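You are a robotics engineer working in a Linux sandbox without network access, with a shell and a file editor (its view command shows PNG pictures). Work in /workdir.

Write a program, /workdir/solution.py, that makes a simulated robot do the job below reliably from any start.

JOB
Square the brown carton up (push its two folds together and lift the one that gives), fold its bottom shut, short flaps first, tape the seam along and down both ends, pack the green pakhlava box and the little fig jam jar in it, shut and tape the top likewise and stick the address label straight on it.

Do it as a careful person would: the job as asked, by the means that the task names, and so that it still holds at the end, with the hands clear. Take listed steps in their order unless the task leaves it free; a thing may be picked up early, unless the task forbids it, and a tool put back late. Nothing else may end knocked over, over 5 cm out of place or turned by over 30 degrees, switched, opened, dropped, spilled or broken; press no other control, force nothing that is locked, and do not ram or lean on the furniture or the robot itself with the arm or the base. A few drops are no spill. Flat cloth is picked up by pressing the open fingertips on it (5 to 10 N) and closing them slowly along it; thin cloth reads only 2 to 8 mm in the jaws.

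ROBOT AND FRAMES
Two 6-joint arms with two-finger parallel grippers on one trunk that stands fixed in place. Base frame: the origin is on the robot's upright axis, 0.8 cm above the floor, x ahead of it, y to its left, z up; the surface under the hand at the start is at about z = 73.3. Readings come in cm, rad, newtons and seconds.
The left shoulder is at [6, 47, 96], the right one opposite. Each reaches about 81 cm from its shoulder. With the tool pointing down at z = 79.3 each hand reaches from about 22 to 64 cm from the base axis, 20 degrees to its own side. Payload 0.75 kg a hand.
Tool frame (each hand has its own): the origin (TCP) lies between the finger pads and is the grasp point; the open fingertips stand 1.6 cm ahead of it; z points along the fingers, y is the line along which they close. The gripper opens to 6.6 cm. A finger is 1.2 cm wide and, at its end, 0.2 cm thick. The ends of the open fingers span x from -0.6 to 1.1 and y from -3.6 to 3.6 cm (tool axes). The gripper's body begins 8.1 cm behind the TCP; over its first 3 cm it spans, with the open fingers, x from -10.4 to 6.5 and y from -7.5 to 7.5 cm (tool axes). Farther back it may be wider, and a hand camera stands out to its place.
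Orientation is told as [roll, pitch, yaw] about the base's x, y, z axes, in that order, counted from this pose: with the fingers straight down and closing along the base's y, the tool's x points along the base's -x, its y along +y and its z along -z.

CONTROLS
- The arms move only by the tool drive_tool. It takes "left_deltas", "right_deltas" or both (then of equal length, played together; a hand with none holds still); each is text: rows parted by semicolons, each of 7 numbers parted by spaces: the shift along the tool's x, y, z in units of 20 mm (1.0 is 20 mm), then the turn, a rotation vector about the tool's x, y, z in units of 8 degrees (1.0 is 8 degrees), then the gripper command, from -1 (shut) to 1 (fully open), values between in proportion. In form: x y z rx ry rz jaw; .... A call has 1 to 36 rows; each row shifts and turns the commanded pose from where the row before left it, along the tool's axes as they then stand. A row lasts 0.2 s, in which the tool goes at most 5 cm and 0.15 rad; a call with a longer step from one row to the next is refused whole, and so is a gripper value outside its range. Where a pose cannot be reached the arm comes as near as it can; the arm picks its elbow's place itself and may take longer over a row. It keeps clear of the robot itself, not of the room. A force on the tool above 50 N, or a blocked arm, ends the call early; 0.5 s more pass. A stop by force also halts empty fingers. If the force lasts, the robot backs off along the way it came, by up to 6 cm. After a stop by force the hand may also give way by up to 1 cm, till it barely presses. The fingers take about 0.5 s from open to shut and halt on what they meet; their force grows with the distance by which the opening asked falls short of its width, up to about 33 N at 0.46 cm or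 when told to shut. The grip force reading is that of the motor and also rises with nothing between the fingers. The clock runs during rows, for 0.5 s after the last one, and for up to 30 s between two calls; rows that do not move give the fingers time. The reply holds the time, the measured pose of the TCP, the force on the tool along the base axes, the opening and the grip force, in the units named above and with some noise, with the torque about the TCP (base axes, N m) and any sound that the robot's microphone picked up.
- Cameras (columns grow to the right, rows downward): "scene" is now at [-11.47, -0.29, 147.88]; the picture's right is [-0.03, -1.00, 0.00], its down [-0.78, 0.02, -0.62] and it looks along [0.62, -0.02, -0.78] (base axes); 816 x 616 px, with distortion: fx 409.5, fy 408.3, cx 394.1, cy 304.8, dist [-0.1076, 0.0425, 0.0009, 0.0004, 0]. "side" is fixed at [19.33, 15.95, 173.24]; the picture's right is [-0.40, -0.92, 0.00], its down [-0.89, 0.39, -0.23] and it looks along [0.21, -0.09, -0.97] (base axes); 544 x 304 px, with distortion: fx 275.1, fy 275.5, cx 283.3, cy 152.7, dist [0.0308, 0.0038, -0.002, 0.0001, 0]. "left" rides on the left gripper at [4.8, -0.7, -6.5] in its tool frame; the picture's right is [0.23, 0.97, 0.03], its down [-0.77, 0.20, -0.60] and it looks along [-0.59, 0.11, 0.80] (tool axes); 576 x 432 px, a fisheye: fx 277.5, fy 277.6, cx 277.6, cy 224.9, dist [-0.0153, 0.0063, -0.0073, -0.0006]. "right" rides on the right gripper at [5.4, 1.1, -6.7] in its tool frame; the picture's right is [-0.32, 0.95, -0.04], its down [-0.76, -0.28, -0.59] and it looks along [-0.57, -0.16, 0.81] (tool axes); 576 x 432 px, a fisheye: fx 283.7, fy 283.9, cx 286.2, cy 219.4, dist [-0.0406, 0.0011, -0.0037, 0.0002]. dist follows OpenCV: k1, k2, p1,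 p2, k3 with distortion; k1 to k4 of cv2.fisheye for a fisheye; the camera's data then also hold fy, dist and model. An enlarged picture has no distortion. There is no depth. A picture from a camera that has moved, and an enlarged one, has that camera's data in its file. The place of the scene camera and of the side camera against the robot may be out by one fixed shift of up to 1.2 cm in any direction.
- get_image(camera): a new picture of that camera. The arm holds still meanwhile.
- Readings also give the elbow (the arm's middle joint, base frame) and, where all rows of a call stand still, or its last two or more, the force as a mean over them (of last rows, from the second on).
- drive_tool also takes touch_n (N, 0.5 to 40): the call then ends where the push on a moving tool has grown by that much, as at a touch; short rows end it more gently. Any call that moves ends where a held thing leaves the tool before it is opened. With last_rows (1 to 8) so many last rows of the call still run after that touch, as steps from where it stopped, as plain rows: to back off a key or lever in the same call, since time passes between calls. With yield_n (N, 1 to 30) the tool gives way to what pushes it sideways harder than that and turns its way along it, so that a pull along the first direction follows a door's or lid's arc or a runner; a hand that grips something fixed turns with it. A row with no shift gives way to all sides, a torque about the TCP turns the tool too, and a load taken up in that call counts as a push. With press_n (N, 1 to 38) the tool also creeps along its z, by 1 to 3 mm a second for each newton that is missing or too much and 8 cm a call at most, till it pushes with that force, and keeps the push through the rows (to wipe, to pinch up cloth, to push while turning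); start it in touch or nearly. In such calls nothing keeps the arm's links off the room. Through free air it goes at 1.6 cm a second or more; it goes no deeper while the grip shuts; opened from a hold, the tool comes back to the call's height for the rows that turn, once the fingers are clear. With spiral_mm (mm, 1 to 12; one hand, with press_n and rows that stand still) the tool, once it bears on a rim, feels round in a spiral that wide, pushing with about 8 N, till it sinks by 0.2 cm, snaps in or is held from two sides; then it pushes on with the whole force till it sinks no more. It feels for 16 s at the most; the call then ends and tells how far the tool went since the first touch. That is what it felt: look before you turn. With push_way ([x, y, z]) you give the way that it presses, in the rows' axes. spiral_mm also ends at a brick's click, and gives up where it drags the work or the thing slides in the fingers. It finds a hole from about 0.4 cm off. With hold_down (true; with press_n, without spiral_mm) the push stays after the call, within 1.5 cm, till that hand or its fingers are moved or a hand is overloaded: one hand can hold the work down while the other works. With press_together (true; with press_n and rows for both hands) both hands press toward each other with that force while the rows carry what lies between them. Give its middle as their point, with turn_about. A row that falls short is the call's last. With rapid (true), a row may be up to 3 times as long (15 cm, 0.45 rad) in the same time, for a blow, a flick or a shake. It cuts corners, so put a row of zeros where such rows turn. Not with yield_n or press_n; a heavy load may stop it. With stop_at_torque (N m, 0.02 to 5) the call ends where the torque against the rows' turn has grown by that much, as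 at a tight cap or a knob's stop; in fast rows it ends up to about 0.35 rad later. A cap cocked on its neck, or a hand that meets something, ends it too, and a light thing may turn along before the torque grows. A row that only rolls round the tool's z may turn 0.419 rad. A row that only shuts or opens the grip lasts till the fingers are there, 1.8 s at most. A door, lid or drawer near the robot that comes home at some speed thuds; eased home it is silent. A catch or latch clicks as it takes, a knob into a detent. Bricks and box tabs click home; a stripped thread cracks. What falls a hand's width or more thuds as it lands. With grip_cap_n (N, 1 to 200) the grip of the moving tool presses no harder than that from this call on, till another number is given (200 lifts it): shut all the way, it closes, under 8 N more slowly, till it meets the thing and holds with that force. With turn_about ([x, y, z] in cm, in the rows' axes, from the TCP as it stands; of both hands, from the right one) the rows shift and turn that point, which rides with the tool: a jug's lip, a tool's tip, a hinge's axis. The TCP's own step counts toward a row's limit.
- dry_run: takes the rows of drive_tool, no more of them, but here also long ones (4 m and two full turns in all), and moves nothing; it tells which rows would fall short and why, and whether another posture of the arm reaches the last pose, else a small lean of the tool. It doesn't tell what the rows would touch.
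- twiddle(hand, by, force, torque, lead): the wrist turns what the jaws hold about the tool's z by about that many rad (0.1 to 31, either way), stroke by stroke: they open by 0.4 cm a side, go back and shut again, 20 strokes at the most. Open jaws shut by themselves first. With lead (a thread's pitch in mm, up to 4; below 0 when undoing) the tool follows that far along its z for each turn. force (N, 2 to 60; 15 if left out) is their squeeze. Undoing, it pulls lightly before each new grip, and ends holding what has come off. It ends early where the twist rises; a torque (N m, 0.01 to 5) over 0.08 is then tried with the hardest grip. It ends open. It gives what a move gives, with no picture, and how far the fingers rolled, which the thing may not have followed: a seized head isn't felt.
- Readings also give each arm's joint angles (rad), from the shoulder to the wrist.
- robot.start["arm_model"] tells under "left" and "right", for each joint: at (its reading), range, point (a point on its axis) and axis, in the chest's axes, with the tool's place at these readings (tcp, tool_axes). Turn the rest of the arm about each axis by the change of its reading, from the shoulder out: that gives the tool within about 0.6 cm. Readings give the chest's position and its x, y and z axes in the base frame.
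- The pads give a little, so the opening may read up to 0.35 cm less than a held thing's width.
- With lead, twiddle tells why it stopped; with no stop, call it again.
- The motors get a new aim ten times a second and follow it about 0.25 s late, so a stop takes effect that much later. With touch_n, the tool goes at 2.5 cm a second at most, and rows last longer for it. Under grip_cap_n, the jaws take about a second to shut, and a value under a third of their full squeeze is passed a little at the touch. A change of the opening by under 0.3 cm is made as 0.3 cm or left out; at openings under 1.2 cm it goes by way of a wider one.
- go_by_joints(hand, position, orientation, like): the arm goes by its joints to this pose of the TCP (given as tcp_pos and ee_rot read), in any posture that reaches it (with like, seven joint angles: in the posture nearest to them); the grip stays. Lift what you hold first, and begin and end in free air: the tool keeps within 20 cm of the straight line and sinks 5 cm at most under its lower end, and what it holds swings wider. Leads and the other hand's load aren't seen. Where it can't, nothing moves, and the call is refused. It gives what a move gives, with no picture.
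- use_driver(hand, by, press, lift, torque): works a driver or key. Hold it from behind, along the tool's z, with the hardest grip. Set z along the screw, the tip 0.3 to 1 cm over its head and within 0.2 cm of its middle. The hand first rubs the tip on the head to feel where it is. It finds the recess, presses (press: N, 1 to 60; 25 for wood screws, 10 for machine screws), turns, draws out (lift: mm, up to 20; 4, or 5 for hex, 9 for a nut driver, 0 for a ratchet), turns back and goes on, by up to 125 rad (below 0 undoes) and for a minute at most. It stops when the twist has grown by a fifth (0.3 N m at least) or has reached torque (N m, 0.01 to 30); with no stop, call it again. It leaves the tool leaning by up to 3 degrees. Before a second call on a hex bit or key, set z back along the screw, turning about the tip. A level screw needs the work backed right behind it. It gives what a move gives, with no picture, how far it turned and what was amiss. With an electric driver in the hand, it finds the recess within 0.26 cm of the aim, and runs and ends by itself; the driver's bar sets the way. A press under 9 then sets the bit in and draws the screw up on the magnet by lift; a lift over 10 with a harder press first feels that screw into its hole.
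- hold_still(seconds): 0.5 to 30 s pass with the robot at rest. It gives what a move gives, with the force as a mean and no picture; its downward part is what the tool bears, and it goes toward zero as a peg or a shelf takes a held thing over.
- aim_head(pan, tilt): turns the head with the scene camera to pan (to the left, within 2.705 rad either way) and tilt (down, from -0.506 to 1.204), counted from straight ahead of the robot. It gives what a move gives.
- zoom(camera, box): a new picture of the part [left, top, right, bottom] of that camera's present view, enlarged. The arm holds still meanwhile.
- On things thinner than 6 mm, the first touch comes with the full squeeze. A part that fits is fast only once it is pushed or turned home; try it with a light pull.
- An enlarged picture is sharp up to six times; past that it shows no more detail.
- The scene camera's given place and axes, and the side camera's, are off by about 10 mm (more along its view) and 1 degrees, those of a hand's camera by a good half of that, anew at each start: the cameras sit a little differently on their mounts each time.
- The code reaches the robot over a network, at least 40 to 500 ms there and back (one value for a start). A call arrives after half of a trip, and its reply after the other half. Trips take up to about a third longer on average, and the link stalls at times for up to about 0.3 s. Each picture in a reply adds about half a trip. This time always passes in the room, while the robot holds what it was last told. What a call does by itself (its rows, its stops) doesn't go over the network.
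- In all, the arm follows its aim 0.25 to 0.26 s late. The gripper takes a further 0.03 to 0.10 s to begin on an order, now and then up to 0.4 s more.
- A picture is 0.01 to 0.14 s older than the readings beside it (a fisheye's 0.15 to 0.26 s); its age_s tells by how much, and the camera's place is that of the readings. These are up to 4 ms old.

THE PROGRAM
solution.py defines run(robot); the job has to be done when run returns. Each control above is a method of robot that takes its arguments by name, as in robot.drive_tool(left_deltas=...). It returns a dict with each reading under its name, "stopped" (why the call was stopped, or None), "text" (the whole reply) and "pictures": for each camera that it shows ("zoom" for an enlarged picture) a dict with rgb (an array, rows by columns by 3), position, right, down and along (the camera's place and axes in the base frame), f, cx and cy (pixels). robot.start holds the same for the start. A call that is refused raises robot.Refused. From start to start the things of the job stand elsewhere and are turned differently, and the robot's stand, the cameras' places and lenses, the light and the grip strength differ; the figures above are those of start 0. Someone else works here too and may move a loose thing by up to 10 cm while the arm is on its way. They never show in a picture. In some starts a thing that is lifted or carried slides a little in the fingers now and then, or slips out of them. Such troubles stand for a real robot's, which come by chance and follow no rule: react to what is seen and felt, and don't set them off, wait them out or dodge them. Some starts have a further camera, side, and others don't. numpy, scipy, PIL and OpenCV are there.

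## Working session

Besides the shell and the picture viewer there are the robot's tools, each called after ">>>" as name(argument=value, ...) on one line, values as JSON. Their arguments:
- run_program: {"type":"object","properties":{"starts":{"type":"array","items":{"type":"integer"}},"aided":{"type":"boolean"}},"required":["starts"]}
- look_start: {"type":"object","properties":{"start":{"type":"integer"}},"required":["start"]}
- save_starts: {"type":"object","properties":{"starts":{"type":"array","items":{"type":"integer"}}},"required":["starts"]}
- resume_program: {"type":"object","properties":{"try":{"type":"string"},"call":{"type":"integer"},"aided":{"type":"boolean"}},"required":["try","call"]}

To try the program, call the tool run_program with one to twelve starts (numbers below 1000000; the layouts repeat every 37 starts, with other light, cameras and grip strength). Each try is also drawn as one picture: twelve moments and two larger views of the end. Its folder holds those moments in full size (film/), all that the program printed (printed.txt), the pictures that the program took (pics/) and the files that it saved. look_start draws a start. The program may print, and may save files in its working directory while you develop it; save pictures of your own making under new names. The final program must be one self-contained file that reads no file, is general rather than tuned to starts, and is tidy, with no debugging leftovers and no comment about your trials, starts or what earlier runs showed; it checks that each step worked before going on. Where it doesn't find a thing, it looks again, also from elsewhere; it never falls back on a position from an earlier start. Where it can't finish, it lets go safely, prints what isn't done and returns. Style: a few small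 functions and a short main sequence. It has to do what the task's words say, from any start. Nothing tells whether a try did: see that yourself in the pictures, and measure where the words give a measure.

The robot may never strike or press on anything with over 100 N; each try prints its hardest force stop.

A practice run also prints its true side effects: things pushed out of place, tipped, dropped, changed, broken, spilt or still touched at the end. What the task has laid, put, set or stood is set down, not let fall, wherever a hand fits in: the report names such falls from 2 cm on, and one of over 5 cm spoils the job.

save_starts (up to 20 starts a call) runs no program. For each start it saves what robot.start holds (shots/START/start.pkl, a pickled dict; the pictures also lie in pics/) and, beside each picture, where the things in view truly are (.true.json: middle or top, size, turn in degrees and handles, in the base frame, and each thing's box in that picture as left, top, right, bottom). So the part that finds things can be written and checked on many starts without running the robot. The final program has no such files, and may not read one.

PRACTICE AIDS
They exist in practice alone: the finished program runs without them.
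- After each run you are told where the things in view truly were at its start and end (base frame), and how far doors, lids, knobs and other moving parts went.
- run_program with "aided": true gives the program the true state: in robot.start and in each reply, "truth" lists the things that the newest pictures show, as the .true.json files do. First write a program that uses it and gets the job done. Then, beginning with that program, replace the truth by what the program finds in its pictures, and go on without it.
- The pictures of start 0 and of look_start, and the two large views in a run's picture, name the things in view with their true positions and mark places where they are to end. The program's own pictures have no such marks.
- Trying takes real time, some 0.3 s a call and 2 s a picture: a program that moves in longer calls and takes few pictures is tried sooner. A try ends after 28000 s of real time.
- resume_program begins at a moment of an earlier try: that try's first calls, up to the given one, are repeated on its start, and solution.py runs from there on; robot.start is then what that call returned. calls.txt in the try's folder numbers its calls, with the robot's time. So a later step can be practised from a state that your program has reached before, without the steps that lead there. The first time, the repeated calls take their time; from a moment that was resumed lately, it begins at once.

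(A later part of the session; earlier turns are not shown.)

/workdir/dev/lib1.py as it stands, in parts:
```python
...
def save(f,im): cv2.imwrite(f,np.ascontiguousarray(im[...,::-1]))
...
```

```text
truly, at the start (base frame, cm): brown carton middle [39.0, -4.5, 74.1], turned -88.0 degrees; green pakhlava box middle [32.2, 34.6, 75.5], turned -3.0 degrees; brown carton inside top [34.5, -4.6, 81.7], turned -88.0 degrees; little fig jam jar middle [34.0, 21.6, 76.3], turned -75.0 degrees; address label middle [49.1, 27.2, 81.4], turned -91.0 degrees; brown carton left bottom flap middle [30.4, -1.3, 74.7], turned to 0.0 degrees (shut 90.0, open 0.0); brown carton left wall middle [38.9, -1.0, 74.7], turned to 2.0 degrees (shut 90.0, open 0.0); brown carton front bottom flap middle [30.1, -4.8, 74.1], turned to 0.0 degrees (shut 90.0, open 0.0); brown carton left top flap middle [47.4, -0.6, 74.7], turned to 0.0 degrees (shut 90.0, open 0.0); label feeder middle [51.7, 27.2, 77.6], turned -91.0 degrees; brown carton front top flap middle [47.9, -4.1, 74.1], turned to 0.0 degrees (shut 90.0, open 0.0); brown carton back wall middle [39.6, -19.5, 75.0], turned to 178.0 degrees (shut 90.0, open 0.0); brown carton back bottom flap middle [30.7, -19.8, 75.0], turned to 0.0 degrees (shut 90.0, open 0.0); brown carton back top flap middle [48.4, -19.1, 75.0], turned to 0.0 degrees (shut 90.0, open 0.0); carton leaflet middle [72.7, -6.1, 87.2], turned -91.0 degrees
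truly, at the end (base frame, cm): brown carton middle [46.2, -6.8, 79.1], turned -55.0 degrees; green pakhlava box middle [38.2, -8.5, 76.2], turned -55.0 degrees; little fig jam jar middle [44.1, -16.8, 77.0], turned -84.0 degrees; address label middle [42.2, -10.2, 84.4], turned -143.0 degrees; red tape gun middle [44.9, -41.1, 76.8], turned -35.0 degrees; label feeder middle [51.7, 27.2, 77.6], turned -91.0 degrees; brown carton right top flap middle [44.1, -17.2, 83.8], turned to 90.0 degrees (shut 90.0, open 0.0); brown carton right wall middle [46.3, -20.4, 79.1], turned to 89.8 degrees (shut 90.0, open 0.0); brown carton back top flap middle [36.7, -13.4, 84.2], turned to 90.2 degrees (shut 90.0, open 0.0); brown carton back wall middle [33.6, -15.6, 79.1], turned to 90.2 degrees (shut 90.0, open 0.0); brown carton front top flap middle [43.1, -8.9, 84.2], turned to 90.3 degrees (shut 90.0, open 0.0); brown carton left top flap middle [35.7, -5.1, 83.8], turned to 90.0 degrees (shut 90.0, open 0.0); brown carton back bottom flap middle [36.7, -13.4, 74.1], turned to 90.0 degrees (shut 90.0, open 0.0); brown carton left wall middle [33.5, -2.0, 79.1], turned to 89.8 degrees (shut 90.0, open 0.0); brown carton front bottom flap middle [43.1, -8.9, 74.1], turned to 90.0 degrees (shut 90.0, open 0.0)
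truly, parts that move: brown carton left bottom flap turns from 90 (shut) to 0 (open) degrees: 0 at the start, 0 to 112.3 on the way, 89.7 at the end; brown carton left wall turns from 90 (shut) to 0 (open) degrees: 2 at the start, 2 to 135 on the way, 89.8 at the end; brown carton front bottom flap turns from 90 (shut) to 0 (open) degrees: 0 at the start, -0.9 to 90.3 on the way, 90 at the end; brown carton left top flap turns from 90 (shut) to 0 (open) degrees: 0 at the start, 0 to 113.8 on the way, 90 at the end; brown carton front top flap turns from 90 (shut) to 0 (open) degrees: 0 at the start, -39.7 to 90.3 on the way, 90.3 at the end; brown carton back wall turns from 90 (shut) to 0 (open) degrees: 178 at the start, 45 to 178 on the way, 90.2 at the end; brown carton back bottom flap turns from 90 (shut) to 0 (open) degrees: 0 at the start, -0.8 to 90.3 on the way, 90 at the end; brown carton back top flap turns from 90 (shut) to 0 (open) degrees: 0 at the start, -33.3 to 90.3 on the way, 90.2 at the end
The carton is packed, taped at both ends and labelled.

start 231: the program ran to its end; ended at 1002 s after 406 calls; force stops 0; side effects: none; picture: runs/137_start231/film.png
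truly, at the start (base frame, cm): brown carton middle [42.7, -6.4, 73.5], turned -105.0 degrees; green pakhlava box middle [35.9, 32.4, 75.0], turned 25.0 degrees; brown carton inside top [38.4, -5.2, 81.2], turned -105.0 degrees; little fig jam jar middle [33.4, 21.2, 75.8], turned -84.0 degrees; address label middle [49.7, 30.7, 80.8], turned -91.0 degrees; label feeder middle [52.3, 30.7, 77.1], turned -91.0 degrees; brown carton front bottom flap middle [34.1, -4.1, 73.5], turned to 0.0 degrees (shut 90.0, open 0.0); brown carton left bottom flap middle [35.4, -0.8, 74.1], turned to 0.0 degrees (shut 90.0, open 0.0); brown carton back bottom flap middle [30.3, -18.6, 74.4], turned to 0.0 degrees (shut 90.0, open 0.0); brown carton left wall middle [43.6, -3.0, 74.1], turned to 2.0 degrees (shut 90.0, open 0.0); brown carton back wall middle [38.8, -20.8, 74.4], turned to 178.0 degrees (shut 90.0, open 0.0); brown carton left top flap middle [51.8, -5.2, 74.1], turned to 0.0 degrees (shut 90.0, open 0.0); brown carton front top flap middle [51.3, -8.7, 73.5], turned to 0.0 degrees (shut 90.0, open 0.0); brown carton back top flap middle [47.4, -23.1, 74.4], turned to 0.0 degrees (shut 90.0, open 0.0); red tape gun middle [47.1, -43.1, 76.2], turned -19.0 degrees
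truly, at the end (base frame, cm): brown carton middle [48.2, -7.5, 78.6], turned -54.0 degrees; green pakhlava box middle [40.3, -9.0, 75.7], turned -54.0 degrees; brown carton inside top [42.0, -12.0, 74.1], turned -54.0 degrees; little fig jam jar middle [46.2, -17.6, 76.5], turned -18.0 degrees; address label middle [44.5, -11.3, 83.8], turned -145.0 degrees; label feeder middle [52.3, 30.7, 77.1], turned -91.0 degrees; brown carton right top flap middle [46.3, -17.9, 83.2], turned to 90.0 degrees (shut 90.0, open 0.0); red tape gun middle [47.4, -43.1, 76.2], turned -17.0 degrees; brown carton back top flap middle [38.8, -14.2, 83.6], turned to 90.2 degrees (shut 90.0, open 0.0); brown carton right wall middle [48.4, -21.1, 78.6], turned to 90.4 degrees (shut 90.0, open 0.0); brown carton back wall middle [35.7, -16.4, 78.6], turned to 89.6 degrees (shut 90.0, open 0.0); brown carton front top flap middle [45.1, -9.8, 83.6], turned to 90.3 degrees (shut 90.0, open 0.0); brown carton left top flap middle [37.6, -6.0, 83.2], turned to 90.0 degrees (shut 90.0, open 0.0); brown carton back bottom flap middle [38.8, -14.2, 73.5], turned to 90.0 degrees (shut 90.0, open 0.0); brown carton left wall middle [35.4, -2.9, 78.6], turned to 90.4 degrees (shut 90.0, open 0.0); brown carton front bottom flap middle [45.1, -9.8, 73.5], turned to 90.0 degrees (shut 90.0, open 0.0)
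truly, parts that move: brown carton front bottom flap turns from 90 (shut) to 0 (open) degrees: 0 at the start, -2 to 90.3 on the way, 90 at the end; brown carton left bottom flap turns from 90 (shut) to 0 (open) degrees: 0 at the start, 0 to 118.4 on the way, 89.7 at the end; brown carton back bottom flap turns from 90 (shut) to 0 (open) degrees: 0 at the start, -2.1 to 90.3 on the way, 90 at the end; brown carton left wall turns from 90 (shut) to 0 (open) degrees: 2 at the start, 2 to 135 on the way, 90.4 at the end; brown carton back wall turns from 90 (shut) to 0 (open) degrees: 178 at the start, 45 to 178 on the way, 89.6 at the end; brown carton left top flap turns from 90 (shut) to 0 (open) degrees: 0 at the start, 0 to 118.7 on the way, 90 at the end; brown carton front top flap turns from 90 (shut) to 0 (open) degrees: 0 at the start, -39 to 90.3 on the way, 90.3 at the end; brown carton back top flap turns from 90 (shut) to 0 (open) degrees: 0 at the start, -35.4 to 90.3 on the way, 90.2 at the end
The carton is packed, taped at both ends and labelled.

start 36: the program ran to its end; ended at 1124 s after 430 calls; force stops 0; side effects: none; picture: runs/137_start36/film.png
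truly, at the start (base frame, cm): brown carton middle [44.6, -11.3, 73.9], turned -77.0 degrees; green pakhlava box middle [39.3, 34.9, 75.4], turned -27.0 degrees; brown carton inside top [40.3, -12.3, 81.6], turned -77.0 degrees; little fig jam jar middle [40.0, 22.5, 76.1], turned -126.0 degrees; address label middle [56.5, 26.7, 81.2], turned -109.0 degrees; brown carton left bottom flap middle [35.6, -9.8, 74.6], turned to 0.0 degrees (shut 90.0, open 0.0); brown carton front bottom flap middle [36.0, -13.3, 73.9], turned to 0.0 degrees (shut 90.0, open 0.0); label feeder middle [58.9, 25.9, 77.5], turned -109.0 degrees; brown carton left wall middle [43.8, -7.9, 74.6], turned to 2.0 degrees (shut 90.0, open 0.0); brown carton back bottom flap middle [39.4, -27.9, 74.8], turned to 0.0 degrees (shut 90.0, open 0.0); brown carton left top flap middle [52.1, -5.9, 74.6], turned to 0.0 degrees (shut 90.0, open 0.0); brown carton front top flap middle [53.3, -9.3, 73.9], turned to 0.0 degrees (shut 90.0, open 0.0); brown carton back wall middle [48.1, -25.9, 74.8], turned to 178.0 degrees (shut 90.0, open 0.0)
truly, at the end (base frame, cm): brown carton middle [48.5, -7.7, 79.0], turned -53.0 degrees; green pakhlava box middle [40.6, -9.7, 76.1], turned -53.0 degrees; brown carton inside top [42.4, -12.3, 74.5], turned -53.0 degrees; little fig jam jar middle [46.7, -17.9, 76.9], turned -149.0 degrees; address label middle [44.8, -11.1, 84.2], turned -143.0 degrees; brown carton right top flap middle [46.8, -18.2, 83.6], turned to 90.0 degrees (shut 90.0, open 0.0); red tape gun middle [44.6, -47.1, 76.6], turned 1.0 degrees; brown carton back top flap middle [39.3, -14.6, 84.0], turned to 90.2 degrees (shut 90.0, open 0.0); brown carton right wall middle [49.0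, -21.3, 79.0], turned to 89.9 degrees (shut 90.0, open 0.0); label feeder middle [58.9, 25.9, 77.5], turned -109.0 degrees; brown carton back wall middle [36.2, -16.9, 79.0], turned to 90.1 degrees (shut 90.0, open 0.0); brown carton front top flap middle [45.4, -10.0, 84.0], turned to 90.3 degrees (shut 90.0, open 0.0); brown carton left top flap middle [37.9, -6.4, 83.6], turned to 90.0 degrees (shut 90.0, open 0.0); brown carton back bottom flap middle [39.3, -14.6, 73.9], turned to 90.0 degrees (shut 90.0, open 0.0); brown carton front bottom flap middle [45.4, -10.0, 73.9], turned to 90.0 degrees (shut 90.0, open 0.0); brown carton left wall middle [35.6, -3.4, 79.0], turned to 89.9 degrees (shut 90.0, open 0.0)
truly, parts that move: brown carton left bottom flap turns from 90 (shut) to 0 (open) degrees: 0 at the start, 0 to 112.9 on the way, 89.7 at the end; brown carton front bottom flap turns from 90 (shut) to 0 (open) degrees: 0 at the start, -14.1 to 90.3 on the way, 90 at the end; brown carton left wall turns from 90 (shut) to 0 (open) degrees: 2 at the start, 2 to 135 on the way, 89.9 at the end; brown carton back bottom flap turns from 90 (shut) to 0 (open) degrees: 0 at the start, -11.5 to 90.3 on the way, 90 at the end; brown carton left top flap turns from 90 (shut) to 0 (open) degrees: 0 at the start, -1 to 118.2 on the way, 90 at the end; brown carton front top flap turns from 90 (shut) to 0 (open) degrees: 0 at the start, -41.1 to 90.3 on the way, 90.3 at the end; brown carton back wall turns from 90 (shut) to 0 (open) degrees: 178 at the start, 45 to 178 on the way, 90.1 at the end; brown carton back top flap turns from 90 (shut) to 0 (open) degrees: 0 at the start, -32.6 to 90.3 on the way, 90.2 at the end
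The carton is packed, taped at both ends and labelled.
```

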